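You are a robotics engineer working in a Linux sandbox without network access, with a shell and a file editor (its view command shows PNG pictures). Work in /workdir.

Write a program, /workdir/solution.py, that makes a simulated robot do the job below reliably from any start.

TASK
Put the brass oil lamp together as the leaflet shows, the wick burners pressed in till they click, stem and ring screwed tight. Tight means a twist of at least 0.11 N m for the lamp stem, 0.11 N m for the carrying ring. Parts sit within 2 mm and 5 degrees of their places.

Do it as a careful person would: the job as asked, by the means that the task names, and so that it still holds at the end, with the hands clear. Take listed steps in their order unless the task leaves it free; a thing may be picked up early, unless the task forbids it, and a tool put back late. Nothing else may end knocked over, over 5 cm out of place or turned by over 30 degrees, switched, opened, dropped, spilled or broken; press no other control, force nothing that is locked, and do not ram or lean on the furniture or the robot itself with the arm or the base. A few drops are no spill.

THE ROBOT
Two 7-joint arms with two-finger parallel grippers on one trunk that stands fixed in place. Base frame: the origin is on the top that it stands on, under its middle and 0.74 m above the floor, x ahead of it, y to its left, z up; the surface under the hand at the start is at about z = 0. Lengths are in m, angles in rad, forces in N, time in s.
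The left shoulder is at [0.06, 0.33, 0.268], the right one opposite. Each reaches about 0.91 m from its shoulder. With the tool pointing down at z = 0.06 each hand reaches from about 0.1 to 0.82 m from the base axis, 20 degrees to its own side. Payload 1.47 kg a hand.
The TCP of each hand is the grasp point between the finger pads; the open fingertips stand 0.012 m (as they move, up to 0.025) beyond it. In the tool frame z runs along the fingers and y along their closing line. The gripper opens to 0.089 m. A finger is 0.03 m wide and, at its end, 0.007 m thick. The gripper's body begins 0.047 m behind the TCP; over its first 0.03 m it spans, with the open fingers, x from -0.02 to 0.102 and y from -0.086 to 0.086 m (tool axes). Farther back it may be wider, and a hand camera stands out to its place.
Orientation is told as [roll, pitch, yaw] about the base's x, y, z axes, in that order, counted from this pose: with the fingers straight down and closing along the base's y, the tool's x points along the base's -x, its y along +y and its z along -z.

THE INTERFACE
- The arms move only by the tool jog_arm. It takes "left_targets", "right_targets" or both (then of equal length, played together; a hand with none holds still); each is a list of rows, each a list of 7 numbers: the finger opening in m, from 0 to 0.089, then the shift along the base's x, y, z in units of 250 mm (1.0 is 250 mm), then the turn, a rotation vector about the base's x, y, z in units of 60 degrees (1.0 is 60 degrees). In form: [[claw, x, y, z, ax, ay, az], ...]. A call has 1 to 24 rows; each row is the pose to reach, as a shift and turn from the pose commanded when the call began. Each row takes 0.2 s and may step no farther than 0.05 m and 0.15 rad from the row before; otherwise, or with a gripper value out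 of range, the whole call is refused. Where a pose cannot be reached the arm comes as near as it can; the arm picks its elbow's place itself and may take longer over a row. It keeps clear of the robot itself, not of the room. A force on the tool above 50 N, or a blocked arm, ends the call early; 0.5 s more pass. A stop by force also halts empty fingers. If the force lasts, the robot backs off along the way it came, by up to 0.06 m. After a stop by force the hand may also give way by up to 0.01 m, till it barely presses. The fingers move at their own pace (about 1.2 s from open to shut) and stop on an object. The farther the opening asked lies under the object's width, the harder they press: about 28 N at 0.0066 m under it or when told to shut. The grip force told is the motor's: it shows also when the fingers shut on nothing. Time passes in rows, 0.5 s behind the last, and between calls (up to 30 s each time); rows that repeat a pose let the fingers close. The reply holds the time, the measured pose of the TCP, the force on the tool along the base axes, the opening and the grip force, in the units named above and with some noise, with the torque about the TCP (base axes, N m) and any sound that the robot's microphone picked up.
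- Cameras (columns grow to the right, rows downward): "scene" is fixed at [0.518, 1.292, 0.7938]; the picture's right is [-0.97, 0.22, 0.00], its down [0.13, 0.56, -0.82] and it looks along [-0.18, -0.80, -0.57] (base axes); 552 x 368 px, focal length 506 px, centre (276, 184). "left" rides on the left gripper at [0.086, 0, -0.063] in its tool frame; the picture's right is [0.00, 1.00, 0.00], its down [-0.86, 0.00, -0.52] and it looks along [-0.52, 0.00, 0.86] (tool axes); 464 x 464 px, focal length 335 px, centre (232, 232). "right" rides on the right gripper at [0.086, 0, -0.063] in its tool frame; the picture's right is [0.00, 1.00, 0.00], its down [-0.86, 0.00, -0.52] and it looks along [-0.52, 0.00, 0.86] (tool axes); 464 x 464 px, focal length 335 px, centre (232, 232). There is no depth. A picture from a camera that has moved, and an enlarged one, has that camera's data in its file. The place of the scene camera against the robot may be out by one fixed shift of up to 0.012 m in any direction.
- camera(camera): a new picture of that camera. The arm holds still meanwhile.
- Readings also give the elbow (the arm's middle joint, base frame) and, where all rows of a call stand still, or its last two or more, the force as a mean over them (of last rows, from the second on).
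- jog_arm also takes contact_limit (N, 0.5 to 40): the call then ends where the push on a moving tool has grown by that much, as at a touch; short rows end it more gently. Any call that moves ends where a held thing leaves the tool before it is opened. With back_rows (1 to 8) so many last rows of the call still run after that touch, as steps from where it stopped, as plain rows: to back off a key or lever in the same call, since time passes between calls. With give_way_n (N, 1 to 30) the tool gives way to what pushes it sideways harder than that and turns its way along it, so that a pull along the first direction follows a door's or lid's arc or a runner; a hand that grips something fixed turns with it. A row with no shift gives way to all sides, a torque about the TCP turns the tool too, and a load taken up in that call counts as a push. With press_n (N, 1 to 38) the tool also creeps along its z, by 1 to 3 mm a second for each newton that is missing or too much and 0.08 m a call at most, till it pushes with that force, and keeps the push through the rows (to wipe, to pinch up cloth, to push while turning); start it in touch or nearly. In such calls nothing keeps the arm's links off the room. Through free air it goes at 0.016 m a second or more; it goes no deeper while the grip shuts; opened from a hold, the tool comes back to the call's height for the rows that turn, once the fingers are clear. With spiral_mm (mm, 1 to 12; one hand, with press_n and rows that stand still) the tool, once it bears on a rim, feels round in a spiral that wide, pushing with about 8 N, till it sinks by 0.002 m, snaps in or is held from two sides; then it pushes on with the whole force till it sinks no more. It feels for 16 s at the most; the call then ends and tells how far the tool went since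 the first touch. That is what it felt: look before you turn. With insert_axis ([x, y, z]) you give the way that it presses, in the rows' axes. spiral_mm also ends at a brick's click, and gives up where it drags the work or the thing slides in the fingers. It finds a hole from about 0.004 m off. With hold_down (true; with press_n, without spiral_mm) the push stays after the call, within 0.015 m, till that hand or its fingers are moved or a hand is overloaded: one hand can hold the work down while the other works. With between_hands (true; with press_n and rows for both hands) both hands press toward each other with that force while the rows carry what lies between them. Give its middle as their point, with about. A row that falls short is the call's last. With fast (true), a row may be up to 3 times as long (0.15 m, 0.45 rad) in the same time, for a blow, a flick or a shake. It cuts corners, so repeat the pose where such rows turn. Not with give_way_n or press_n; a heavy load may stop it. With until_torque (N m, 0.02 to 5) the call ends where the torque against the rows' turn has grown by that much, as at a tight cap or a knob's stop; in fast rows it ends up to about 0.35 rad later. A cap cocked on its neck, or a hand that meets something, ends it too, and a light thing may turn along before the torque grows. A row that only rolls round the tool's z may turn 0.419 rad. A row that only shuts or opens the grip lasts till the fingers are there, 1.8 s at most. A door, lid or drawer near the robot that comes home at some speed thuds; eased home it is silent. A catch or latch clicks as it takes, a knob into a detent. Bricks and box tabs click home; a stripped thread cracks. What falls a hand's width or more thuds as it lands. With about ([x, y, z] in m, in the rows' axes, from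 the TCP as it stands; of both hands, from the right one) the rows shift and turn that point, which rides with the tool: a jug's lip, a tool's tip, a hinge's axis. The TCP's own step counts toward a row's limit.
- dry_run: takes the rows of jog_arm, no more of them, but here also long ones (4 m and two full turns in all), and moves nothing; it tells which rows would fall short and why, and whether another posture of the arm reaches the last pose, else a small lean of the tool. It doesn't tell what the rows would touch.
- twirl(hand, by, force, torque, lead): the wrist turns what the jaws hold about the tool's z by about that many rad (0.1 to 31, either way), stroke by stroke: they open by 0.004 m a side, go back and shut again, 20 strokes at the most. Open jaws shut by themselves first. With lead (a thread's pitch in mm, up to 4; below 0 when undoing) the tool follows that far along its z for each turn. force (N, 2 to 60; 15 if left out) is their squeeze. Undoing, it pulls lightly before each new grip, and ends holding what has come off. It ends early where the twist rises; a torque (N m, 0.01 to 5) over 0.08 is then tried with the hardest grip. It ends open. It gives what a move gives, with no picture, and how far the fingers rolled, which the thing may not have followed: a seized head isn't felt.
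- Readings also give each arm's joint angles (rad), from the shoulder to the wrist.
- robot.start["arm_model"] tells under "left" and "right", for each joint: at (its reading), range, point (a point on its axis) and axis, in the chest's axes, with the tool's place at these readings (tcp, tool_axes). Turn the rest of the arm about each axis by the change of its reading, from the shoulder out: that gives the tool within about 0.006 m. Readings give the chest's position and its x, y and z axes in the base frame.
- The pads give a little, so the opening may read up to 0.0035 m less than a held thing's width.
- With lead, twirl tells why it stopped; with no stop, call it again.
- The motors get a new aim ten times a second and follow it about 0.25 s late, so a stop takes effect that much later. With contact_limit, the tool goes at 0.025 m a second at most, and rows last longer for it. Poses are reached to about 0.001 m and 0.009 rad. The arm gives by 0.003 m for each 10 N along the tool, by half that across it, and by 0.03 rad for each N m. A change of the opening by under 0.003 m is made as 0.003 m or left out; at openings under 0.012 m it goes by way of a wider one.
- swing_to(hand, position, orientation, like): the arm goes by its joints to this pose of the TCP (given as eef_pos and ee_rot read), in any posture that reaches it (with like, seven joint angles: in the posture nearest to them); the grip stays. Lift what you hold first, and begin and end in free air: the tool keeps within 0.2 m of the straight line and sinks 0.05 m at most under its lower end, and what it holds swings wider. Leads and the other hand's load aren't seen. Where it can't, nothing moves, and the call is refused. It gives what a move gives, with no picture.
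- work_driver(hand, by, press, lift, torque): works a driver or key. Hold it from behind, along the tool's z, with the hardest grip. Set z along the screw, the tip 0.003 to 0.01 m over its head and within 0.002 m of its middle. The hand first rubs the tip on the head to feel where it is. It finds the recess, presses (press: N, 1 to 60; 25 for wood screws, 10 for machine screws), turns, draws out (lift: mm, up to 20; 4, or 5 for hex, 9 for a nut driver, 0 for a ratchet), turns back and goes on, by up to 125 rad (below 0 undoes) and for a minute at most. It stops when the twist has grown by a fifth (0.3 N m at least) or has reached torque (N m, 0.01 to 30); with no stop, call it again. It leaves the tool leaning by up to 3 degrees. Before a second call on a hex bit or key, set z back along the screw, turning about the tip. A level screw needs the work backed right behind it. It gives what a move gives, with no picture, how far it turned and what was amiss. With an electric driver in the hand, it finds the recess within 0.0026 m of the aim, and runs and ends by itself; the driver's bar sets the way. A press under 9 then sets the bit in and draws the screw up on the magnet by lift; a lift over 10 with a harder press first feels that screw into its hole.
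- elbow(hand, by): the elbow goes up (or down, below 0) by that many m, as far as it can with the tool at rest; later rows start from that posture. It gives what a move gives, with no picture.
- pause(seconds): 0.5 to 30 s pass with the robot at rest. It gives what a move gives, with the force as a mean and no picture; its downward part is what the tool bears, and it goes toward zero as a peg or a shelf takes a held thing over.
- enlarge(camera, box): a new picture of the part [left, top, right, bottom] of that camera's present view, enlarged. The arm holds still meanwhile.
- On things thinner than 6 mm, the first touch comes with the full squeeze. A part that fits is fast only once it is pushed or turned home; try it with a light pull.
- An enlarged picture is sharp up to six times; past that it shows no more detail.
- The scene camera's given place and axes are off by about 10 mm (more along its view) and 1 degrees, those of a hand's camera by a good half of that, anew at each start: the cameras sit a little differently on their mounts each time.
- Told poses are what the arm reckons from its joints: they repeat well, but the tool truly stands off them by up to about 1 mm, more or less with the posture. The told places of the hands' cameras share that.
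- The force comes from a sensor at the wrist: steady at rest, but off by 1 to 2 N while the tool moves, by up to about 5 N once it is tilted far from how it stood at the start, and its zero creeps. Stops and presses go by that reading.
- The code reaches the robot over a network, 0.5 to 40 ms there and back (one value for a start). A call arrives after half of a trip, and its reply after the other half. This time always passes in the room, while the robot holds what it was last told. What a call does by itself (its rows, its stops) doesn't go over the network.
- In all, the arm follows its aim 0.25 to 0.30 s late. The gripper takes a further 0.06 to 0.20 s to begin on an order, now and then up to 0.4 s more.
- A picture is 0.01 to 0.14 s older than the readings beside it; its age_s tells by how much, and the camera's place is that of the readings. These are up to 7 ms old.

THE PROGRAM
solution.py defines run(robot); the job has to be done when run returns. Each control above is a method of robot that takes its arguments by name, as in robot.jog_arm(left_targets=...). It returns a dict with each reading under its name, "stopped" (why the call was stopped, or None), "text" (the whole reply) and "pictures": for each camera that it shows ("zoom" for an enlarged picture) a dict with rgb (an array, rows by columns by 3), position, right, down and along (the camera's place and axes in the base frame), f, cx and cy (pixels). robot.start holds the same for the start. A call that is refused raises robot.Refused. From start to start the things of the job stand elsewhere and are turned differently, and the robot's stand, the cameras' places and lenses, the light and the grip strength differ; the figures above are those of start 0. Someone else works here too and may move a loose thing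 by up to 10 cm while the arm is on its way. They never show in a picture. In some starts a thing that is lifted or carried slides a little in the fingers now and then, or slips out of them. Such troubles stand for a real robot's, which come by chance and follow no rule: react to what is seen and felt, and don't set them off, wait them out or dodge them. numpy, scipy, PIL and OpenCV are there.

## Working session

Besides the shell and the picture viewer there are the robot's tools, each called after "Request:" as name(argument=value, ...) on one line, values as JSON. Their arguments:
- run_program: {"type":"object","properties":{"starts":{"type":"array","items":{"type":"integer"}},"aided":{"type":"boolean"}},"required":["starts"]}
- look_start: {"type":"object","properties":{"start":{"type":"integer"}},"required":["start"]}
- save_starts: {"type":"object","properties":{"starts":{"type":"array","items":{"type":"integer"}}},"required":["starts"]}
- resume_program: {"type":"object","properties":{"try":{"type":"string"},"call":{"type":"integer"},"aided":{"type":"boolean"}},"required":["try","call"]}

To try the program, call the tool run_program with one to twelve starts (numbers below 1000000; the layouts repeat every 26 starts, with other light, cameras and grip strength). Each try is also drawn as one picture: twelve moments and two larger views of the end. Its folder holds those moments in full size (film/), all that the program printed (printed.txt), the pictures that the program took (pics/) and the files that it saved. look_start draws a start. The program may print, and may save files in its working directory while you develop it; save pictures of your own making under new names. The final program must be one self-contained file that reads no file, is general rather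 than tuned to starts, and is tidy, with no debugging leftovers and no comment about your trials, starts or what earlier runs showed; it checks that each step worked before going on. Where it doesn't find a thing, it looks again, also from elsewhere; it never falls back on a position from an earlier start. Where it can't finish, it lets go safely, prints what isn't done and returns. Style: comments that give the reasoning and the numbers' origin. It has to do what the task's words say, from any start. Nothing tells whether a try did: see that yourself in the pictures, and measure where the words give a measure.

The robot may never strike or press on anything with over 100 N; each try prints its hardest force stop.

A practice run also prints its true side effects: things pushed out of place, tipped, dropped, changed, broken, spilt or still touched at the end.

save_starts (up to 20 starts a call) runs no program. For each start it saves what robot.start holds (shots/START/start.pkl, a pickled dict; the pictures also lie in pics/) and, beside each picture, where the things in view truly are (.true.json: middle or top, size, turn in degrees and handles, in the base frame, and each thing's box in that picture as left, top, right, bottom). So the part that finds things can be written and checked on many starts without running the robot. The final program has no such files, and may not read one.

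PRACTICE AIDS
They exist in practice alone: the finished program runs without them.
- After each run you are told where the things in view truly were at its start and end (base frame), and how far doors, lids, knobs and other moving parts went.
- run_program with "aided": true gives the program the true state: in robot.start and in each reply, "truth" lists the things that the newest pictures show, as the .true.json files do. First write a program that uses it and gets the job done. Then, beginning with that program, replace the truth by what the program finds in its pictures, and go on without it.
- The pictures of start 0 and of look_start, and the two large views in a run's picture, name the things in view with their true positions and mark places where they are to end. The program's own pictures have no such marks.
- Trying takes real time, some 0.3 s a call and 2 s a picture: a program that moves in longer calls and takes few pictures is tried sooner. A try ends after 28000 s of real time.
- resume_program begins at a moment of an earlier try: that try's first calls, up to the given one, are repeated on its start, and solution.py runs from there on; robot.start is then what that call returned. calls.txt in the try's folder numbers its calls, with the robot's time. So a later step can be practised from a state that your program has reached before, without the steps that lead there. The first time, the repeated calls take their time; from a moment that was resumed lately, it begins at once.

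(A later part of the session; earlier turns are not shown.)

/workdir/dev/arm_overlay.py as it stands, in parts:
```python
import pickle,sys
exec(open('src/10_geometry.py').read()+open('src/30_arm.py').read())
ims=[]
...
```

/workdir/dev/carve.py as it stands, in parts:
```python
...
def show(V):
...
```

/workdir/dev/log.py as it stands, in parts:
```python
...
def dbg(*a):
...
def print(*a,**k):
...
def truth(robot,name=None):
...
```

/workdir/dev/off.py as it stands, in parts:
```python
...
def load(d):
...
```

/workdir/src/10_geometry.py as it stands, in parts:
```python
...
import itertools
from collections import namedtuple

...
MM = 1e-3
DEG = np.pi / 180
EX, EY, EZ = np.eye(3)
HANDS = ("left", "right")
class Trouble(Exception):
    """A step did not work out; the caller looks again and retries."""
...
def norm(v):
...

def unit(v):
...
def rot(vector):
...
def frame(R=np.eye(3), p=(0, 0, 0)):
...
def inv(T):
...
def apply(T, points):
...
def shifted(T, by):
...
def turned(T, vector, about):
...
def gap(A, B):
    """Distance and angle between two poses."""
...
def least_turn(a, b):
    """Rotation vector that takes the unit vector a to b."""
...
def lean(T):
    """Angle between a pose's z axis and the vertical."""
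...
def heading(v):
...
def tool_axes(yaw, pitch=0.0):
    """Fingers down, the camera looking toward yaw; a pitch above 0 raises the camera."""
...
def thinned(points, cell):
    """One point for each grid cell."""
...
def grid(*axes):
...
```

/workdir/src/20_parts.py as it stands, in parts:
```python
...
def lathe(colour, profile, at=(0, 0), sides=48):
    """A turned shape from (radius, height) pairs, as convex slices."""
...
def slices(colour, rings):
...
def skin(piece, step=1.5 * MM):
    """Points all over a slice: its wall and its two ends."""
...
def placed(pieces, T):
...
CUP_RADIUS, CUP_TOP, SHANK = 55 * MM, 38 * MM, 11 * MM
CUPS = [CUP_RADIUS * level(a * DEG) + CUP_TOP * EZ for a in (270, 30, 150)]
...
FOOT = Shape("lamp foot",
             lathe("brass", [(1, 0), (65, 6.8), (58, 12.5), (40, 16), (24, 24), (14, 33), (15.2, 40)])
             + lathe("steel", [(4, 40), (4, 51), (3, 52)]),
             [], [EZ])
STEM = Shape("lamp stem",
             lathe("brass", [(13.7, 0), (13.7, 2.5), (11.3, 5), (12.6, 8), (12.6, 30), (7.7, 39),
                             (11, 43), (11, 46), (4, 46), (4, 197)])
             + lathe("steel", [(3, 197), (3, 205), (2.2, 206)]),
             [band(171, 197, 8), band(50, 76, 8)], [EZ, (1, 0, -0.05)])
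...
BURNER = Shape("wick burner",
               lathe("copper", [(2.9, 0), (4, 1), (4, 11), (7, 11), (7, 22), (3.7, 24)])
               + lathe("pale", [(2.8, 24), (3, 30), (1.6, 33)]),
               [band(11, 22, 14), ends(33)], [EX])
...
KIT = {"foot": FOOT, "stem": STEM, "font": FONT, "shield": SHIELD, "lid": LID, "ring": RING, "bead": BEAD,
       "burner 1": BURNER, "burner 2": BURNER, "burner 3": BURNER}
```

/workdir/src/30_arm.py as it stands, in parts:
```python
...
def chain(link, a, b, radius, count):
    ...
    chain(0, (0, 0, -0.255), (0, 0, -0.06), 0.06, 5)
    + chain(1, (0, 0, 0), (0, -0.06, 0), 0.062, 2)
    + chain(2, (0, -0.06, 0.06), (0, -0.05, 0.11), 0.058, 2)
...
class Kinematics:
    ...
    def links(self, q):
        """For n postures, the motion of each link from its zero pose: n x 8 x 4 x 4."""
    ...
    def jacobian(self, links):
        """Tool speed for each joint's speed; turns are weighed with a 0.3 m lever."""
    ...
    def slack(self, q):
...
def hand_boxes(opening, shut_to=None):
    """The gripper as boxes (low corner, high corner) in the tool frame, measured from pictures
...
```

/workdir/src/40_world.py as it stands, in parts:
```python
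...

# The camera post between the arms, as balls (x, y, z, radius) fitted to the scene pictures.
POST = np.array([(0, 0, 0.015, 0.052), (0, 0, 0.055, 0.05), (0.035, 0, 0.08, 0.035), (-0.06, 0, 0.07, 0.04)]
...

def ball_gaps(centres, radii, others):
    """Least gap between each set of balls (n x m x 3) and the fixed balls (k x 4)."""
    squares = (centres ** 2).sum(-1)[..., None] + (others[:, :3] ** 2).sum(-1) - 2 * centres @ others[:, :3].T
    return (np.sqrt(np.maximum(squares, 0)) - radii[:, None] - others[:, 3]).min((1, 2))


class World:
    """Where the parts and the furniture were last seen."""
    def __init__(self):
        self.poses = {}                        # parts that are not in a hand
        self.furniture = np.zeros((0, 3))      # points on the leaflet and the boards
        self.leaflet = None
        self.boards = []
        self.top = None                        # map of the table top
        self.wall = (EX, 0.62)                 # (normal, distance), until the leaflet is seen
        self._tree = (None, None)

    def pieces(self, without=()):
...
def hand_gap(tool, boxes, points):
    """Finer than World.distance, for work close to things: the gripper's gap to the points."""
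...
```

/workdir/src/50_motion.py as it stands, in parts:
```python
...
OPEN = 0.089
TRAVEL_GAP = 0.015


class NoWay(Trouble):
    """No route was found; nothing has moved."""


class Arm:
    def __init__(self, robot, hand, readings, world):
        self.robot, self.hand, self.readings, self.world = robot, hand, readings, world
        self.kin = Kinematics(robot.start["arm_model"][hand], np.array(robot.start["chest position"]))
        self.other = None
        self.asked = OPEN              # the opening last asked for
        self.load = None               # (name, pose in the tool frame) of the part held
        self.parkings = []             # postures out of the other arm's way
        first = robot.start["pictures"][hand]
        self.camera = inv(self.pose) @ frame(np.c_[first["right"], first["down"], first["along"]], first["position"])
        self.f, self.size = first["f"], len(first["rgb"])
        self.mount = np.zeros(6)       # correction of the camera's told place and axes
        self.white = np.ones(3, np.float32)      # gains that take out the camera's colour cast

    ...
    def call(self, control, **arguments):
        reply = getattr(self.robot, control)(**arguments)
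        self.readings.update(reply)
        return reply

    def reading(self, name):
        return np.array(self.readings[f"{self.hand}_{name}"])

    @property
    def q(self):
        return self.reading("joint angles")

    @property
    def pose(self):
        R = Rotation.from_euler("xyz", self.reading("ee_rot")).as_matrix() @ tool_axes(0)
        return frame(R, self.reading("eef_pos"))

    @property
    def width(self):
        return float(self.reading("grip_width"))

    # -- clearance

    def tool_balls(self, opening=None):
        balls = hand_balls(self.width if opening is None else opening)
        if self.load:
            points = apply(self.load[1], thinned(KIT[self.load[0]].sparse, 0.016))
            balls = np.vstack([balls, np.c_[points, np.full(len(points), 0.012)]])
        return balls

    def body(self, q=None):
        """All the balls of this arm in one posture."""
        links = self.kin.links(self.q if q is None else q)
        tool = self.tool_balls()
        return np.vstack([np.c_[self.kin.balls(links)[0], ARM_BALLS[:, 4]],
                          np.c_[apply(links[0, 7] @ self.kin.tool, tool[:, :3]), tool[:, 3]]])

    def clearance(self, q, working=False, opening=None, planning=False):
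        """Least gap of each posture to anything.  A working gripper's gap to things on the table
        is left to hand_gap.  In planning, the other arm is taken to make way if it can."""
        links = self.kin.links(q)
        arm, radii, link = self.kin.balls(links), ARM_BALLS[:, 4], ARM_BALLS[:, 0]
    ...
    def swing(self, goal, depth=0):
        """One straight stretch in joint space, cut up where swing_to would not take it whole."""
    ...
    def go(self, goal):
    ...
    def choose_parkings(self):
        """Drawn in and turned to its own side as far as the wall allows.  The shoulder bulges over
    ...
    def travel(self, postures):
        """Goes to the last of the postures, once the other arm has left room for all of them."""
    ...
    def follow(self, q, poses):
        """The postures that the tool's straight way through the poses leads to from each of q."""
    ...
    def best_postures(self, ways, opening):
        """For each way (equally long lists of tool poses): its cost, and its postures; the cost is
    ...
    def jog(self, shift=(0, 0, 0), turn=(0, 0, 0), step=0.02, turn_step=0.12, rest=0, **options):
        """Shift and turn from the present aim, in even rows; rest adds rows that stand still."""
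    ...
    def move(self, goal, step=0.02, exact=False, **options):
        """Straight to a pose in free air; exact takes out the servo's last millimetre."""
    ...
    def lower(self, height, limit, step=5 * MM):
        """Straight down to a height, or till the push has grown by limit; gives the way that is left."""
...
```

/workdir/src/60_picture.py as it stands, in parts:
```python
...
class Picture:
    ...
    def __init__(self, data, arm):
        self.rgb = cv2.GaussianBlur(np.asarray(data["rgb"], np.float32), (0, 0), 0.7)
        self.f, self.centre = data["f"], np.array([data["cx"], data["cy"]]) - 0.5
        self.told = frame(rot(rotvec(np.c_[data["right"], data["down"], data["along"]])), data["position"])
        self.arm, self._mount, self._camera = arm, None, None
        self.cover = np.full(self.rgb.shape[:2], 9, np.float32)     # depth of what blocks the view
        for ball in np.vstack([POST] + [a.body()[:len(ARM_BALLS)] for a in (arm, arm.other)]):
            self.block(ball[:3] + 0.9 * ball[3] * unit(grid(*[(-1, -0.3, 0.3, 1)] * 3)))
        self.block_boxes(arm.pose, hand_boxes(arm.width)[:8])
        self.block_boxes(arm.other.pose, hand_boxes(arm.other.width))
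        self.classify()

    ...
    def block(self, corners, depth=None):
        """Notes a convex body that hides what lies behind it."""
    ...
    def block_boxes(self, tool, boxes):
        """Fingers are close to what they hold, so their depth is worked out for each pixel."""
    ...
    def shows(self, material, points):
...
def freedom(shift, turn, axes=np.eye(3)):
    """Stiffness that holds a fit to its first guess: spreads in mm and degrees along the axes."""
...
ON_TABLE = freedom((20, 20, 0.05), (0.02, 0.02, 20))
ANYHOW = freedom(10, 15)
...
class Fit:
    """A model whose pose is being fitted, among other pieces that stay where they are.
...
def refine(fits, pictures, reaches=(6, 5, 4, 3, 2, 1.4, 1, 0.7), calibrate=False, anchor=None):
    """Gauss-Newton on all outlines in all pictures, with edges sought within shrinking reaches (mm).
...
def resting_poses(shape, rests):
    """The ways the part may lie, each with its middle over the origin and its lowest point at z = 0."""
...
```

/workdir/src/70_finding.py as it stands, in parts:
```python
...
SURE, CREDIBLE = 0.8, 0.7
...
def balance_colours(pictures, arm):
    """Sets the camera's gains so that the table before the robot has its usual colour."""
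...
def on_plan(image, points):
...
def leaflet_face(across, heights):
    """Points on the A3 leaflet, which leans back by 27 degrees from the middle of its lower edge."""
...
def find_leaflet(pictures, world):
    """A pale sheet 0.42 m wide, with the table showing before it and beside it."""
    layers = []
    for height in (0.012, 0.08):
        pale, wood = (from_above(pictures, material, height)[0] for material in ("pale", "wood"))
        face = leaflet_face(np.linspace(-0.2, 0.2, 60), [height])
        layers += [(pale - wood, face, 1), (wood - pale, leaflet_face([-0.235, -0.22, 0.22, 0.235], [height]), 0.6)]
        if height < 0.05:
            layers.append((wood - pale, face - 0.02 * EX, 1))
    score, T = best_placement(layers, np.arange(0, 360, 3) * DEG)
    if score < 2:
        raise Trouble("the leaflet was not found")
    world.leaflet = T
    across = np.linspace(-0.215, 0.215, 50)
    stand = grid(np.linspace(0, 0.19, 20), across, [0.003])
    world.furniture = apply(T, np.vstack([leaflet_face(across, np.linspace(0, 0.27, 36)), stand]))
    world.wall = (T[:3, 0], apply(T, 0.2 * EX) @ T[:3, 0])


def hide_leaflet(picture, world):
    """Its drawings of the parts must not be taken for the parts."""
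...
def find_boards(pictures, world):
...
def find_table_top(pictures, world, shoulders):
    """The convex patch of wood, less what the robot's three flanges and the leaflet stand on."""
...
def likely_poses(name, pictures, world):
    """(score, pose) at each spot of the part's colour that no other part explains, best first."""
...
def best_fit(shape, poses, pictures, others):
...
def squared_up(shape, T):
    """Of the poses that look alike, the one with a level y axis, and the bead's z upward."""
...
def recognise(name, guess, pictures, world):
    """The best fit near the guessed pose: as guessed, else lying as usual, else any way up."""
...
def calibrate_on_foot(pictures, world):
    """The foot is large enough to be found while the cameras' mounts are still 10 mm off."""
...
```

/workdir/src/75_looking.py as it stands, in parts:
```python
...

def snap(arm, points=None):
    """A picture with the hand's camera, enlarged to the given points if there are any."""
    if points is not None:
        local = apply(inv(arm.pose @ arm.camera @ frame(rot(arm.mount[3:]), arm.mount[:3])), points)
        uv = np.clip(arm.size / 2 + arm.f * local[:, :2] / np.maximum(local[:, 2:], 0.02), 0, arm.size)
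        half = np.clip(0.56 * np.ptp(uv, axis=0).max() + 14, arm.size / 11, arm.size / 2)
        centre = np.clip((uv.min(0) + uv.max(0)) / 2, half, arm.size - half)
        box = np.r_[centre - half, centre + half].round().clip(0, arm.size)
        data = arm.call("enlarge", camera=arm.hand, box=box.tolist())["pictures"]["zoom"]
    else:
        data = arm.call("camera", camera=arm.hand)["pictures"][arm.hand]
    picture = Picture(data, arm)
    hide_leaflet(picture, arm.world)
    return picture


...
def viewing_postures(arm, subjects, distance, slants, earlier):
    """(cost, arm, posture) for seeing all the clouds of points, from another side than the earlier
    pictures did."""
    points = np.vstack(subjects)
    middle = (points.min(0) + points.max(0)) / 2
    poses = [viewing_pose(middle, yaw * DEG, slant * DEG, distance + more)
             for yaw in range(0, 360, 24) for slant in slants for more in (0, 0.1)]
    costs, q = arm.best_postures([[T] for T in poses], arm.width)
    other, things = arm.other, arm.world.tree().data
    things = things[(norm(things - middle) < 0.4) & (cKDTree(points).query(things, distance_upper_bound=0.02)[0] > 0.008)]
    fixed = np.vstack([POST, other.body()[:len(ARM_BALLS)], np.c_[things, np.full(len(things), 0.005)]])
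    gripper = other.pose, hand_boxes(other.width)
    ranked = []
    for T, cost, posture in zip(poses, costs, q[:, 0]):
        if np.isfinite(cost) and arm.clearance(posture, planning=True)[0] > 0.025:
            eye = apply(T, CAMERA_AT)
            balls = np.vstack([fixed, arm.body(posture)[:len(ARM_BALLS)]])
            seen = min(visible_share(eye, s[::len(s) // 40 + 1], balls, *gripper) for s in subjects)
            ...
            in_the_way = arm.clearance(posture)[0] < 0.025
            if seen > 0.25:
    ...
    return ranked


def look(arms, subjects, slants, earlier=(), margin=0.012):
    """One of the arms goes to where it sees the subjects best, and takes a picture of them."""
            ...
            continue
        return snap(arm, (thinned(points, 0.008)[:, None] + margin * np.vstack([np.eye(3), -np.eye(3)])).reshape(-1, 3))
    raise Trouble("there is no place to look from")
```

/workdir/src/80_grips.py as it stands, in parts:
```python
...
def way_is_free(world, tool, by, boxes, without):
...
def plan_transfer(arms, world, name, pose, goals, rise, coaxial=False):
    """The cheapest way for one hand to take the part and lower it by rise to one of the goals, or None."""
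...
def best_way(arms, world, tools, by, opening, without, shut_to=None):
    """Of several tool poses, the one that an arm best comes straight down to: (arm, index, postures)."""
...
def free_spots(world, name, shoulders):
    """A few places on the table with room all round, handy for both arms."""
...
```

```bash
cd /workdir && python3 - <<'EOF'
s=open('src/40_world.py').read()
i=s.index('# The camera post');j=s.index('def ball_gaps')
s=s[:i]+'''# The camera post between the arms, measured from pictures: its mast as balls (x, y, z, radius),
# and the socket and clamp that it stands in.
POST = np.array([(*p, 0.026) for p in np.linspace((-0.01, 0, 0.1), (-0.15, 0, 0.7), 18)] + [(-0.14, 0, 0.77, 0.08)])
POST_BASE = lathe("steel", [(50, 0), (50, 45), (36, 75)]) + slices(
    "steel", [np.array([(front, -26, z), (front, 26, z), (-130, 26, z), (-130, -26, z)]) for front, z in ((55, 45), (82, 106))])
POST_POINTS = np.vstack([skin(points, 4 * MM) for _, points in POST_BASE])


'''+s[j:]
s=s.replace("self.furniture = np.zeros((0, 3))      # points on the leaflet and the boards","self.furniture = POST_POINTS           # joined by points on the leaflet and the boards")
open('src/40_world.py','w').write(s)
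s=open('src/30_arm.py').read()
s=s.replace('''    + chain(1, (0, 0, 0), (0, -0.06, 0)''','''    + chain(0, (-0.08, 0, -0.24), (-0.08, 0, -0.24), 0.028, 1)      # cable plugs
    + chain(1, (0, 0, 0), (0, -0.06, 0)''')
open('src/30_arm.py','w').write(s)
s=open('src/60_picture.py').read()
s=s.replace('''        self.block_boxes(arm.pose''','''        for _, corners in POST_BASE:
            self.block(corners)
        self.block_boxes(arm.pose''',1)
open('src/60_picture.py','w').write(s)
s=open('src/70_finding.py').read()
s=s.replace("world.furniture = apply(T, np.vstack([leaflet_face(across, np.linspace(0, 0.27, 36)), stand]))","world.furniture = np.vstack([POST_POINTS, apply(T, leaflet_face(across, np.linspace(0, 0.27, 36))), apply(T, stand)])")
open('src/70_finding.py','w').write(s)
s=open('src/50_motion.py').read()
s=s.replace("self.load = None               # (name, pose in the tool frame) of the part held","self.load = None")
s=s.replace('''class NoWay(''','''Load = namedtuple("Load", "name grip width")       # a part in the hand; grip is its pose in the tool frame


class NoWay(''').replace("TRAVEL_GAP = 0.015\n\n","TRAVEL_GAP = 0.015\n")
s=s.replace("apply(self.load[1], thinned(KIT[self.load[0]].sparse, 0.016))","apply(self.load.grip, thinned(KIT[self.load.name].sparse, 0.016))")
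s=s.rstrip()+'''

    @property
    def holding(self):
        """The pads give by up to 3.5 mm."""
        return bool(self.load) and self.width > self.load.width - min(7 * MM, 0.7 * self.load.width)

    def withdraw(self):
        """Straight out from among things, till the arm is free to swing: upward with a load,
        else along the fingers or upward, whichever leaves more room."""
        here, boxes = self.pose, hand_boxes(self.width)
        points = self.world.points(apply(here, 0.015 * EZ))
        lengths = np.arange(0, 0.23, 0.01)
        best = (-np.inf, None)
        for way in [EZ] if self.load else [-here[:3, 2], unit(EZ - here[:3, 2]), EZ]:
            q = self.follow(self.q[None], [shifted(here, way * d)[None] for d in lengths[1:]])[0][0]
            room = self.clearance(q)
            possible = np.minimum.accumulate((self.clearance(q, True) > min(0.004, room[0])) & (self.kin.slack(q) > 0.02))
            merit = np.where(possible, np.minimum(room, 0.022), -1) - 0.01 * lengths
            length = lengths[merit.argmax()]
            tightest = min(hand_gap(shifted(here, way * d), boxes, points) for d in np.arange(0.004, length + 0.005, 0.004))
            best = max(best, (merit.max() + 10 * min(tightest, 3 * MM), way * length), key=lambda b: b[0])
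        if norm(best[1]):
            self.jog(best[1], step=0.012)

'''
open('src/50_motion.py','w').write(s)
EOF
cat > src/85_scout.py <<'EOF'

# ---------------------------------------------------------------- knowing where things are

YAWS = np.arange(0, 360, 15) * DEG


def look_round(arm):
    """Five pictures all round, by turning the wrist alone."""
    q, pictures = arm.q, []
    for q[6] in np.linspace(2.5, -2.5, 5) * (1 if q[6] > 0 else -1):
        arm.swing(q)
        pictures.append(snap(arm))
    return pictures


def spun(T, yaws):
    return [T @ frame(rot(EZ * yaw)) for yaw in yaws]


class Scout:
    """Keeps the world's poses true, by sending the hands' cameras to look."""

    def __init__(self, world, arms):
        self.world, self.arms = world, arms
        self.built = ["foot"]          # what the lamp consists of so far
        self.last_seen = {}            # where to begin the search for a part that is missing

    @property
    def free_arms(self):
        return [arm for arm in self.arms if not arm.load]

    def survey(self):
        """Pictures from well above the tallest thing, then a first map and the cameras' true mounts."""
        world = self.world
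        for arm in self.arms:
            arm.jog((0.42 - arm.pose[2, 3]) * EZ, step=0.03)
        pictures = [p for arm in self.arms for p in look_round(arm)]
        with suppress(Trouble):
            find_leaflet(pictures, world)
        for arm in sorted(self.arms, key=lambda a: a.pose[1, 3] * a.kin.shoulder[1]):
            station = (0.27, 0.48 * arm.kin.shoulder[1], 0.33)      # between the bases, where the arms hid the table
            costs, q = arm.best_postures([[frame(tool_axes(yaw), station)] for yaw in (0, 3)], OPEN)
            arm.go(q[costs.argmin(), 0])
        pictures += [p for arm in self.arms for p in look_round(arm)]
        for arm in self.arms:
            balance_colours(pictures, arm)
        find_leaflet(pictures, world)
        for picture in pictures:
            hide_leaflet(picture, world)
        find_table_top(pictures, world, [arm.kin.shoulder for arm in self.arms])
        calibrate_on_foot(pictures, world)
        find_boards(pictures, world)
        doubtful = []
        for name in list(KIT)[1:]:
            guesses = [T for score, T in likely_poses(name, pictures, world)[:3] if score > 0]
            fit = best_fit(KIT[name], guesses, pictures, world.pieces()) if guesses else None
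            if fit and fit.quality > 0.4:
                world.poses[name] = fit.pose
            if not fit or fit.quality < CREDIBLE:
                doubtful.append(name)
        for arm in self.arms:
            arm.choose_parkings()
        self.calibrate(pictures)
        for name in doubtful:
            with suppress(Trouble):        # it is sought again when its turn comes
                self.locate(name)

    def calibrate(self, pictures):
        """Close views of the foot's rim from four sides fix each mount to about half a millimetre."""
        foot, close = self.world.poses["foot"], []
        for arm in self.arms:
            own = []
            for slants in ((8,), (35,), (45, 55), (25,)):
                with suppress(NoWay):
                    own.append(look([arm], [apply(foot, FOOT.sparse)], slants, own[-2:]))
            close += own
        fit = refine([Fit(FOOT.pieces, foot, ON_TABLE)], pictures + close, calibrate=True)
        self.world.poses["foot"] = fit.pose
        if np.mean([fit.qualities.get(p, 0) > 0.5 for p in close]) < 0.8 and pictures:
            self.locate_lamp()
            self.calibrate([])

    def examine(self, name, guess):
        """Close pictures from two or three sides; tells whether the part is there."""
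        shape, pictures = KIT[name], []
        colours = {colour for colour, _ in shape.pieces} - {"pale", "steel"}
        for slants in ((35, 50) if shape is STEM else (8, 22), (40, 52), (25, 45)):
            points = apply(guess, shape.sparse)
            pictures.append(look(self.free_arms, [points], slants, pictures, margin=0.016))
            if sum(pictures[-1].shows(colour, points).mean() for colour in colours) < 0.05:
                return False
            if len(pictures) > 1:
                fit = recognise(name, guess, pictures, self.world)
                if fit.quality > CREDIBLE and sum(q > 0.55 for q in fit.qualities.values()) > 1:
                    self.world.poses[name] = fit.pose
                    return True
                guess = fit.pose if fit.quality > 0.4 else guess
        return False

    def locate(self, name):
        """Measures a loose part where it was; if it is gone, searches the table from there outward."""
        world, shape = self.world, KIT[name]
        if name in world.poses:
            self.last_seen[name] = apply(world.poses[name], shape.middle)
            if self.examine(name, world.poses[name]):
                return
            del world.poses[name]
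        last = self.last_seen.get(name, 0.2 * EX) * (1, 1, 0)
        centres = grid(np.arange(0.05, 0.8, 0.22), np.arange(-0.6, 0.85, 0.24), [0])
        pictures, tried = [], []
        for centre in [last] + sorted(centres, key=lambda c: norm(c - last)):
            patch = centre + grid(*[np.linspace(-0.12, 0.12, 9)] * 2, [0.02])
            patch = patch[on_plan(world.top, patch) > 0]
            if len(patch) < 10:
                continue
            with suppress(NoWay):
                for _ in range(2):
                    pictures.append(look(self.free_arms, [patch], (10, 28), pictures[-1:]))
                for score, T in likely_poses(name, pictures, world)[:9]:
                    spot = apply(T, shape.middle)
                    if score > 0.03 and all(norm(spot - s) > 0.03 for s in tried):
                        tried.append(spot)
                        if self.examine(name, T):
                            return
        raise Trouble(f"the {shape.name} was not found")

    def shift_lamp(self, by):
        for name in self.built:
            self.world.poses[name] = shifted(self.world.poses[name], by * (1, 1, 0))

    def locate_lamp(self):
        before = self.world.poses["foot"]
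        try:
            self.locate("foot")
            by = self.world.poses["foot"][:3, 3] - before[:3, 3]
        finally:
            self.world.poses["foot"] = before
        self.shift_lamp(by)

    def measure(self, arm, name, guesses, stiffness, target, point):
        """Fits a part and the piece of the lamp that it goes on (at point) to the same pictures: one by the
        working arm as it stands and more by the other.  The arms' errors then cancel between the two,
        and both poses come out as the working arm reckons them.  Gives the part's pose."""
        world, shape, base = self.world, KIT[name], self.world.poses[target]
        seat = apply(base, KIT[target].sparse)
        subjects = [apply(guesses[0], shape.sparse), seat[norm(seat - point) < (0.05 if target == "stem" else 0.085)]]
        if target == "stem":
            subjects[1] = subjects[1][subjects[1][:, 2] > max(apply(world.poses[n], KIT[n].corners)[:, 2].max()
                                                              for n in self.built if n != "stem") - 0.025]
        rest = world.pieces([name, target])
        pictures = [snap(arm, np.vstack(subjects), 0.008)]
        for slants in ((55, 70), (45, 60, 75), (35, 55, 75)):
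            pictures.append(look([arm.other], subjects, slants, pictures))
            lamp = first_good(KIT[target], spun(base, [0, *YAWS[1:8]] if target == "font" else [0]), pictures,
                              freedom((20, 20, 2), (1, 1, 20)) if target == "font" else ON_TABLE,
                              rest + placed(shape.pieces, guesses[0]))
            part = first_good(shape, guesses, pictures, stiffness, rest + placed(lamp.pieces, lamp.pose))
            lamp.others, lamp.pivot = rest + placed(shape.pieces, part.pose), apply(inv(lamp.pose), point)
            part.pivot = np.zeros(3)
            refine([part, lamp], pictures, (2, 1.4, 1, 0.7, 0.5), anchor=pictures[0])
            if min(part.quality, lamp.quality) > 0.6 and part.spread < 0.3 * MM:
                self.shift_lamp(apply(lamp.pose, apply(inv(base), point) * (0, 0, 1)) - base[:3, 3])
                if target == "font":
                    world.poses[target] = lamp.pose
                return part.pose
        raise LampLost("the lamp is not where it was") if lamp.quality < 0.6 else Trouble(f"the {shape.name} is not as expected")


class LampLost(Trouble):
    """The pictures do not show the lamp at its place."""


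def first_good(shape, guesses, pictures, stiffness, others):
    """The fit from the first guess that leads to a plain match, else the best."""
    fits = []
    for T in guesses:
        fits.append(refine([Fit(shape.pieces, T, stiffness, others)], pictures))
        if fits[-1].quality > SURE:
            break
    return max(fits, key=lambda fit: fit.quality)

EOF
python3 - <<'EOF'
s=open('/workdir/src/75_looking.py').read()
s=s.replace("def snap(arm, points=None):","def snap(arm, points=None, margin=0.012):")
s=s.replace('''    if points is not None:
''','''    if points is not None:
        points = (thinned(points, 0.006)[:, None] + margin * np.vstack([np.eye(3), -np.eye(3)])).reshape(-1, 3)
''').replace("0.56 * np.ptp(uv, axis=0).max() + 14","0.5 * np.ptp(uv, axis=0).max() + 6")
s=s.replace("return snap(arm, (thinned(points, 0.008)[:, None] + margin * np.vstack([np.eye(3), -np.eye(3)])).reshape(-1, 3))","return snap(arm, points, margin)")
s=s.replace('raise Trouble("there is no place','raise NoWay("there is no place')
s=s.replace('''    costs, q = arm.best_postures([[T] for T in poses], arm.width)
''','''    costs, q = arm.best_postures([[T] for T in poses], arm.width)
    options = list(zip(poses, costs + 0.6, q[:, 0]))
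    # Staying put will do if all is in the picture, above the fingers, from a fitting height.
    view = arm.pose @ arm.camera
    x, y, depth = apply(inv(view), points).T
    slant = np.arccos(unit(view[:3, 3] - middle)[2]) / DEG
    if (np.abs(x) < 0.55 * depth).all() and (np.abs(y + 0.23 * depth) < 0.33 * depth).all() \\
            and min(slants) - 12 < slant < max(slants) + 12:
        options.append((arm.pose, 0, arm.q))
''').replace("for T, cost, posture in zip(poses, costs, q[:, 0]):","for T, cost, posture in options:")
open('/workdir/src/75_looking.py','w').write(s)
EOF
sed -i 's/^from collections import namedtuple$/from collections import namedtuple\nfrom contextlib import suppress/' src/10_geometry.py
cat > src/90_job.py <<'EOF'

# ---------------------------------------------------------------- the job

# Heights over the table, from stacking the models: where each part's lower end belongs,
# the top of the foot's stud, and the stem's shoulder and threaded tip.
SEATS = {"stem": 0.040, "bead": 0.086, "font": 0.118, "lid": 0.162, "shield": 0.192, "ring": 0.237}
STUD, SHOULDER, TIP = 0.052, 0.237, 0.246
STANDOFF = 0.018        # a part is measured this far above what it goes on
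STARTED = 6 * MM        # so deep a burner must go into its cup before the fingers let go of it


class Job:
    def __init__(self, robot):
        self.world, readings = World(), dict(robot.start)
        self.arms = left, right = [Arm(robot, hand, readings, self.world) for hand in HANDS]
        left.other, right.other = right, left
        self.scout = Scout(self.world, self.arms)
        self.built = self.scout.built

    # -- where parts go

    def on_axis(self, height):
        return np.r_[self.world.poses["foot"][:2, 3], height]

    def mouths(self, name):
        """The piece of the lamp that takes the part, and the points where the two can first meet."""
        if KIT[name] is not BURNER:
            return ("foot", [self.on_axis(STUD)]) if name == "stem" else ("stem", [self.on_axis(TIP)])
        taken = [self.world.poses[n][:3, 3] for n in self.built if KIT[n] is BURNER]
        return "font", [cup for cup in apply(self.world.poses["font"], CUPS) if all(norm(cup - t) > 0.03 for t in taken)]

    def depth(self, name):
        """How far the hand guides the part beyond that point."""
        return STARTED if KIT[name] is BURNER else (STUD if name == "stem" else TIP) - SEATS[name]

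    def goals(self, name):
        """The leaflet shows the shield's plate midway between two spouts; other parts may face any way."""
        yaws = heading(self.world.poses["font"][:3, 0]) + YAWS[::8] if name == "shield" else YAWS
        return [frame(rot(EZ * yaw), mouth - self.depth(name) * EZ) for mouth in self.mouths(name)[1] for yaw in yaws]

    # -- taking parts up

    def plan_onward(self, name, pose):
        """The stem is taken from straight above, so that the same grip can screw it in."""
        return plan_transfer(self.arms, self.world, name, pose, self.goals(name),
                             self.depth(name) + 2 * STANDOFF, coaxial=name == "stem")

    def stagings(self, name):
        """Groups of poses on free spots of the table from which the part can go on to the lamp."""
        shape = KIT[name]
        for spot in free_spots(self.world, name, [arm.kin.shoulder for arm in self.arms]):
            poses = [shifted(T, spot) for T in resting_poses(shape, shape.rests[:1])]
            for group in [spun(poses[0], YAWS)] if lean(poses[0]) < DEG else [[T] for T in poses[::3]]:
                yield group

    def plan_staging(self, name):
        pose, best = self.world.poses[name], None
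        for goals in self.stagings(name):
            if KIT[name].fold == 0 and len(goals) == 1:
                goals = spun(goals[0], YAWS)
            plan = plan_transfer(self.arms, self.world, name, pose, goals, HOVER)
            onward = plan and self.plan_onward(name, squared_up(KIT[name], plan.goal))
            if onward and (not best or plan.cost + onward.cost < best[0]):
                best = (plan.cost + onward.cost, plan)
                if onward.cost < 3:
                    break
        return best and best[1]

    def fetch(self, name):
        """Takes the part in a grip that suits the lamp, if need be by way of a better place on the table."""
        for _ in range(3):
            self.scout.locate(name)
            plan = self.plan_onward(name, self.world.poses[name])
            staging = self.plan_staging(name) if not plan or plan.cost > 4 else None
            if plan and not (staging and staging.cost + 0.5 < plan.cost):
                return self.pick(name, plan)
            if not staging:
                break
            self.put_down(self.pick(name, staging), [staging.goal])
        raise Trouble(f"there is no way to take the {KIT[name].name}")

    def pick(self, name, plan):
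        arm, shape, pose = plan.arm, KIT[name], self.world.poses[name]
        arm.grip(plan.width + PLAY)
        arm.travel(plan.postures)
        arm.move(shifted(pose @ inv(plan.grip), 0.8 * HOVER * EZ))
        # A last look, as the part may have been moved while the arm was on its way.
        picture = snap(arm, apply(pose, shape.sparse))
        fit = refine([Fit(shape.pieces, pose, ON_TABLE, self.world.pieces([name]))], [picture], anchor=picture)
        if fit.qualities and (fit.quality < 0.55 or gap(fit.pose, pose)[0] > 5 * MM):
            raise Trouble(f"the {shape.name} is no longer where it was")
        tool = fit.pose @ inv(plan.grip)
        arm.move(shifted(tool, 0.035 * EZ), exact=True, contact_limit=6)
        free = arm.force()
        if arm.lower(tool[2, 3] + 6 * MM, 4) > 2 * MM or arm.lower(tool[2, 3], 4, 1.5 * MM) > 3 * MM:
            raise Trouble(f"the fingers met something on their way to the {shape.name}")
        if arm.force()[2] - free[2] > 1:
            arm.jog(1.2 * MM * EZ)
        arm.grip(plan.width - 10 * MM)
        if abs(arm.width - plan.width + MM) > 3 * MM:
            raise Trouble(f"the fingers closed to {arm.width / MM:.0f} mm on the {shape.name}")
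        arm.load = Load(name, shifted(plan.grip, (tool[:3, 3] - arm.pose[:3, 3]) @ tool[:3, :3] * (1, 0, 1)), plan.width)
        del self.world.poses[name]
        arm.jog(0.02 * EZ, contact_limit=15)
        arm.jog((HOVER - 0.02) * EZ)
        self.check_load(arm)
        return arm

    def check_load(self, arm):
        if not arm.holding:
            raise Trouble(f"the {KIT[arm.load.name].name} slipped out of the fingers")

    def carry(self, arm, goals, rise):
        """Brings the load above the goal that the arm can lower it to best, and gives that goal."""
        _, grip, width = arm.load
        _, i, postures = best_way([arm], self.world, [goal @ inv(grip) for goal in goals], rise, width + LET_GO, (), width)
        arm.travel(postures)
        self.check_load(arm)
        return goals[i]

    def let_go(self, arm):
        name, grip, width = arm.load
        self.world.poses[name], arm.load = arm.pose @ grip, None
        arm.grip(width + LET_GO)

    def put_down(self, arm, goals):
        height = (self.carry(arm, goals, HOVER) @ inv(arm.load.grip))[2, 3]
        if arm.lower(height + 6 * MM, 4) < 2 * MM:
            arm.lower(height - 1.5 * MM, 2.5, 1.2 * MM)
        self.let_go(arm)
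        arm.withdraw()

    # -- bringing parts to the lamp

    def line_up(self, name):
        """Ends with the part upright in a hand, 3 mm over the point where it meets the lamp.
        Gives the arm, and the tool's height at which the two meet."""
        arm = next((a for a in self.arms if a.load), None) or self.fetch(name)
        depth, goal = self.depth(name), None
        for _ in range(4):
            if goal is None:
                goal = self.carry(arm, self.goals(name), depth + 2 * STANDOFF)
            arm.move(shifted(goal @ inv(arm.load.grip), (depth + STANDOFF) * EZ), contact_limit=6)
            part = self.measure_load(arm)
            mouth = min(self.mouths(name)[1], key=lambda m: norm(m - part[:3, 3]))
            goal = frame(rot(least_turn(part[:3, 2], EZ)) @ part[:3, :3], mouth - depth * EZ)
            if name == "shield":
                goal = min(self.goals(name), key=lambda g: gap(g, part)[1])
            tool = goal @ inv(arm.load.grip)
            off, askew = norm((part - goal)[:2, 3]), gap(part, goal)[1]
            if off > 0.02 or askew > 8 * DEG or not way_is_free(self.world, tool, depth, hand_boxes(arm.width), ()):
                goal = None
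            elif off < 6 * MM and askew < 3 * DEG:
                arm.move(shifted(tool, (depth + 3 * MM) * EZ), exact=True, contact_limit=4)
                return arm, tool[2, 3] + depth
        raise Trouble(f"the {KIT[name].name} could not be lined up")

    def measure_load(self, arm):
        """A part in the fingers can shift along the pads and pivot between them, but hardly otherwise."""
        name, tool = arm.load.name, arm.pose
        part, closing = tool @ arm.load.grip, tool[:3, 1]
        guesses = [shifted(turned(part, closing * angle * DEG, apply(tool, 0.018 * EZ)), -sunk * MM * EZ)
                   for angle in (0, -12, 12, -25, 25, -40, 40) for sunk in (0, 7)]
        across = unit(np.cross(closing, part[:3, 2]))
        stiffness = freedom(8, (5 if name == "font" else 0.3, 15, 5), np.c_[across, closing, np.cross(across, closing)])
        target, mouths = self.mouths(name)
        part = self.scout.measure(arm, name, guesses, stiffness, target, min(mouths, key=lambda m: norm(m - part[:3, 3])))
        arm.load = arm.load._replace(grip=inv(tool) @ part)
        return part

    def inspect(self, arm, name):
        """Measures a part that was let go on the lamp; gives how far it stands above its seat."""
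        pose = self.world.poses[name]
        target, mouths = self.mouths(name)
        mouth = min(mouths, key=lambda m: norm(m - pose[:3, 3]))
        point = mouth if target != "stem" else self.on_axis(min(pose[2, 3] + KIT[name].height + 0.02, TIP))
        guesses = spun(pose, YAWS[:24 // KIT[name].fold] if KIT[name].fold else [0])
        pose = self.world.poses[name] = self.scout.measure(arm, name, guesses, ANYHOW, target, point)
        mouth = min(self.mouths(name)[1], key=lambda m: norm(m - pose[:3, 3]))
        if norm((pose[:3, 3] - mouth)[:2]) > 2 * MM or lean(pose) > 8 * DEG:
            raise Trouble(f"the {KIT[name].name} is not on its place")
        return pose[2, 3] - SEATS.get(name, mouth[2] - SHANK)

    # -- the steps

    def thread_on(self, name):
        """Bead, font, lid and shield are guided down the stem till they rest on what is below."""
        arm, meeting = self.line_up(name)
        seated = meeting - self.depth(name)
        if arm.lower(meeting - (TIP - SHOULDER) - 6 * MM, 3.5, 1.5 * MM) > 2 * MM:
            raise Trouble(f"the {KIT[name].name} caught on the stem's tip")
        if arm.lower(seated + 3 * MM, 8) > 2 * MM:
            raise Trouble(f"the {KIT[name].name} jammed on the stem")
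        arm.lower(seated - 2 * MM, 2.5, 0.8 * MM)
        self.let_go(arm)
        arm.withdraw()
        if abs(self.inspect(arm, name)) > 2 * MM:
            raise Trouble(f"the {KIT[name].name} does not sit down")

    def room_to_turn(self, arm):
        """How far the wrist of an upright tool can still roll clockwise, and back."""
        clockwise = -arm.q[6] * np.sign(arm.kin.jacobian(arm.kin.links(arm.q))[0, 5, 6])
        return arm.kin.high[6] - 0.2 - clockwise, arm.kin.high[6] - 0.2 + clockwise

    def screw_in_stem(self, name):
        arm, meeting = self.line_up(name)
        arm.lower(meeting - 9 * MM, 3.5, 1.2 * MM)
        if meeting - arm.pose[2, 3] < 4.5 * MM:
            raise Trouble("the lamp stem caught on the stud")
        for _ in range(9):
            if arm.jog(turn=-self.room_to_turn(arm)[0] * EZ, turn_step=0.4, press_n=4, until_torque=0.05)["stopped"]:
                break
            arm.grip(0.016)
            arm.jog(turn=self.room_to_turn(arm)[1] * EZ, turn_step=0.4)
            arm.grip(0)
        self.let_go(arm)
        arm.withdraw()
        self.inspect(arm, name)
        self.tighten_stem()

    def tighten_stem(self):
        """The fingers slip on the thin rod at 0.1 N m, so the last twist is given on the fluted part."""
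        centre = self.on_axis(SEATS["stem"] + 0.02)
        tools = [frame(R, centre - R @ (0.007, 0, 0.017)) for yaw in YAWS for R in [tool_axes(yaw, -39 * DEG)]]
        arm, i, postures = best_way(self.arms, self.world, tools, 0.06, 0.04, ["stem"], 0.025)

    def seat_burner(self, name):
        arm, meeting = self.line_up(name)
        arm.lower(meeting - STARTED - MM, 6, 1.2 * MM)

    def screw_on_ring(self, name):
        arm, meeting = self.line_up(name)
        arm.lower(meeting - 9 * MM, 3.5, 1.2 * MM)
EOF
cat >> dev/log.py <<'EOF'
import sys as _sys,traceback as _tb
def _wrap(owner,name,show):
    f=getattr(owner,name) if owner else globals()[name]
    def g(*a,**k):
        t0=_t.process_time();r=f(*a,**k);dbg('  ::',name,show(r,*a),f'[{_t.process_time()-t0:.0f}s]');return r
    if owner: setattr(owner,name,g)
    else: globals()[name]=g
def _ps(T): return f"{np.round(T[:3,3]*1e3,1)} lean{lean(T)/DEG:.1f} yaw{heading(T[:3,0])/DEG:.1f}"
def _fs(f): return f"q{f.quality:.2f} {np.round(list(f.qualities.values()),2)} {_ps(f.pose)}"
def _plan(p,arms,w,n,T,*a):
    if not p: return n+' NONE'
    A=T@inv(p.grip);G=p.goal@inv(p.grip);h=[x for x in KIT[n].holds if x.width==p.width][0]
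    return f"{n} c{p.cost:.1f} {p.arm.hand[0]} w{p.width*1e3:.0f} pitch {np.arcsin(A[2,0])/DEG:.0f}>{np.arcsin(G[2,0].clip(-1,1))/DEG:.0f} roll {np.arcsin(A[2,1])/DEG:.0f} {np.round(apply(p.grip,h.centre)[::2]*1e3)}"
_wrap(None,'plan_transfer',_plan)
_wrap(None,'recognise',lambda f,n,*a:n+' '+_fs(f))
FITS=[]
def _fg(f,sh,g,pics,*a):
    FITS.append(dict(name=sh.name,pose=f.pose,guess=g[0],others=f.others,stiffness=f.stiffness,pics=[p.raw['n'] for p in pics]));return f'F{len(FITS)-1} '+sh.name+' '+_fs(f)+f' moved {np.round(f.moved[:3]*1e3,1)} {np.round(f.moved[3:]/DEG,1)}'
_wrap(None,'first_good',_fg)
_wrap(Scout,'measure',lambda T,s,*a:_ps(T)+' lamp '+_ps(s.world.poses[a[4]]))
_wrap(Job,'inspect',lambda h,*a:f'{h*1e3:.1f} mm high')
def checkpoint(job,label):
    w=dict(job.world.__dict__,_tree=(None,None))
    _pk.dump(dict(world=w,scout={k:v for k,v in job.scout.__dict__.items() if k not in('world','arms')},job={k:v for k,v in job.__dict__.items() if k not in('world','arms','scout','built')},arms=[{k:(tuple(v) if k=='load' and v else v) for k,v in a.__dict__.items() if k in('asked','load','parkings','mount','white','camera','f','size')} for a in job.arms],start={k:v for k,v in _START[0].items()},n=_N[0]),open(f'state_{_N[0]}.pkl','wb'))
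    dbg('CHECKPOINT',label,_N[0])
_START=[None]
def restore(robot,path):
    import types
    s=_pk.load(open('/workdir/runs/'+path,'rb'));_START[0]=s['start']
    job=Job(types.SimpleNamespace(start=s['start']));job.world.__dict__.update(s['world']);job.scout.__dict__.update(s['scout']);job.built=job.scout.built;job.__dict__.update(s['job'])
    for a,d in zip(job.arms,s['arms']):
        a.__dict__.update(d);a.robot=robot;a.load=a.load and Load(*a.load);a.readings.update(robot.start)
    _N[0]=s['n'];return job
def guarded(f):
    def run(robot):
        _START[0]=dict(robot.start)
        try: f(robot)
        except Exception: dbg(_tb.format_exc());print('FAILED',_tb.format_exc()[-300:])
        finally: _pk.dump(RAW,open('raw.pkl','wb'));_pk.dump(FITS,open('fits.pkl','wb'))
    return run
EOF
cat > dev/e5.py <<'EOF'
@guarded
def run(robot):
    job=Job(robot);job.scout.survey();checkpoint(job,'survey')
    dbg({n:_ps(T) for n,T in job.world.poses.items()})
    for n,f in (('stem',job.screw_in_stem),('bead',job.thread_on),('font',job.thread_on),('burner 1',job.seat_burner)):
        f(n)
        if n!='burner 1': job.built.append(n)
        checkpoint(job,n);truth(robot,[KIT[n].name,'lamp foot'])
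EOF
./build.sh dev/log.py dev/e5.py
```

```text
(no output)
```

Request:
run_program(starts=[23,5], aided=true)

```text
start 23: the program ran to its end; ended at 123 s after 73 calls; force stops 0; side effects: none; picture: runs/010_start23/film.png
truly, at the start (base frame, m): lamp foot middle [0.386, 0.149, 0.026], turned 76.0 degrees; glazed bead middle [0.263, 0.272, 0.016], turned -81.0 degrees; oil font middle [0.316, -0.045, 0.041], turned 91.0 degrees; font lid middle [0.174, 0.182, 0.015], turned -72.0 degrees; light shield middle [0.399, 0.289, 0.02], turned -117.0 degrees; lamp stem middle [0.31, 0.485, 0.113], turned -90.0 degrees; wick burner middle [0.178, 0.078, 0.007], turned 55.0 degrees; wick burner middle [0.444, 0.029, 0.007], turned 58.0 degrees; wick burner middle [0.124, -0.091, 0.007], turned -102.0 degrees; carrying ring middle [0.417, -0.082, 0.006], turned -13.0 degrees; leaflet middle [0.601, 0.223, 0.133], turned -94.0 degrees
truly, at the end (base frame, m): lamp foot middle [0.386, 0.149, 0.026], turned 76.0 degrees; glazed bead middle [0.263, 0.272, 0.016], turned -81.0 degrees; oil font middle [0.316, -0.045, 0.041], turned 91.0 degrees; font lid middle [0.174, 0.182, 0.015], turned -72.0 degrees; light shield middle [0.399, 0.289, 0.02], turned -117.0 degrees; lamp stem middle [0.31, 0.485, 0.113], turned -90.0 degrees; wick burner middle [0.178, 0.078, 0.007], turned 55.0 degrees; wick burner middle [0.444, 0.029, 0.007], turned 58.0 degrees; wick burner middle [0.124, -0.091, 0.007], turned -102.0 degrees; carrying ring middle [0.417, -0.082, 0.006], turned -13.0 degrees; leaflet middle [0.601, 0.223, 0.133], turned -94.0 degrees
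FAILED                                     ~~~~~~~~~~^^^^^^
  File "solution.py", line 1819, in fetch
    return self.pick(name, plan)
           ~~~~~~~~~^^^^^^^^^^^^
  File "solution.py", line 1837, in pick
    free = arm.force()
           ^^^^^^^^^
AttributeError: 'Arm' object has no attribute 'force'

start 5: the program ran to its end; ended at 129 s after 77 calls; force stops 0; side effects: none; picture: runs/010_start5/film.png
truly, at the start (base frame, m): lamp foot middle [0.24, 0.185, 0.026], turned -95.0 degrees; glazed bead middle [0.269, 0.599, 0.016], turned 131.0 degrees; oil font middle [0.13, -0.14, 0.025], turned 95.0 degrees; font lid middle [0.398, 0.408, 0.015], turned -124.0 degrees; light shield middle [0.096, 0.135, 0.02], turned 174.0 degrees; lamp stem middle [0.26, 0.485, 0.113], turned -90.0 degrees; wick burner middle [0.109, 0.075, 0.007], turned 121.0 degrees; wick burner middle [0.347, 0.156, 0.007], turned 178.0 degrees; wick burner middle [0.379, -0.184, 0.007], turned 2.0 degrees; carrying ring middle [0.273, -0.076, 0.022], turned 70.0 degrees; leaflet middle [0.487, 0.098, 0.133], turned -90.0 degrees
truly, at the end (base frame, m): lamp foot middle [0.24, 0.185, 0.026], turned -95.0 degrees; glazed bead middle [0.269, 0.599, 0.016], turned 131.0 degrees; oil font middle [0.13, -0.14, 0.025], turned 95.0 degrees; font lid middle [0.398, 0.408, 0.015], turned -124.0 degrees; light shield middle [0.096, 0.135, 0.02], turned 174.0 degrees; lamp stem middle [0.26, 0.485, 0.113], turned -90.0 degrees; wick burner middle [0.109, 0.075, 0.007], turned 121.0 degrees; wick burner middle [0.347, 0.156, 0.007], turned 178.0 degrees; wick burner middle [0.379, -0.184, 0.007], turned 2.0 degrees; carrying ring middle [0.273, -0.076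, 0.022], turned 70.0 degrees
FAILED                                     ~~~~~~~~~~^^^^^^
  File "solution.py", line 1819, in fetch
    return self.pick(name, plan)
           ~~~~~~~~~^^^^^^^^^^^^
  File "solution.py", line 1837, in pick
    free = arm.force()
           ^^^^^^^^^
AttributeError: 'Arm' object has no attribute 'force'
```

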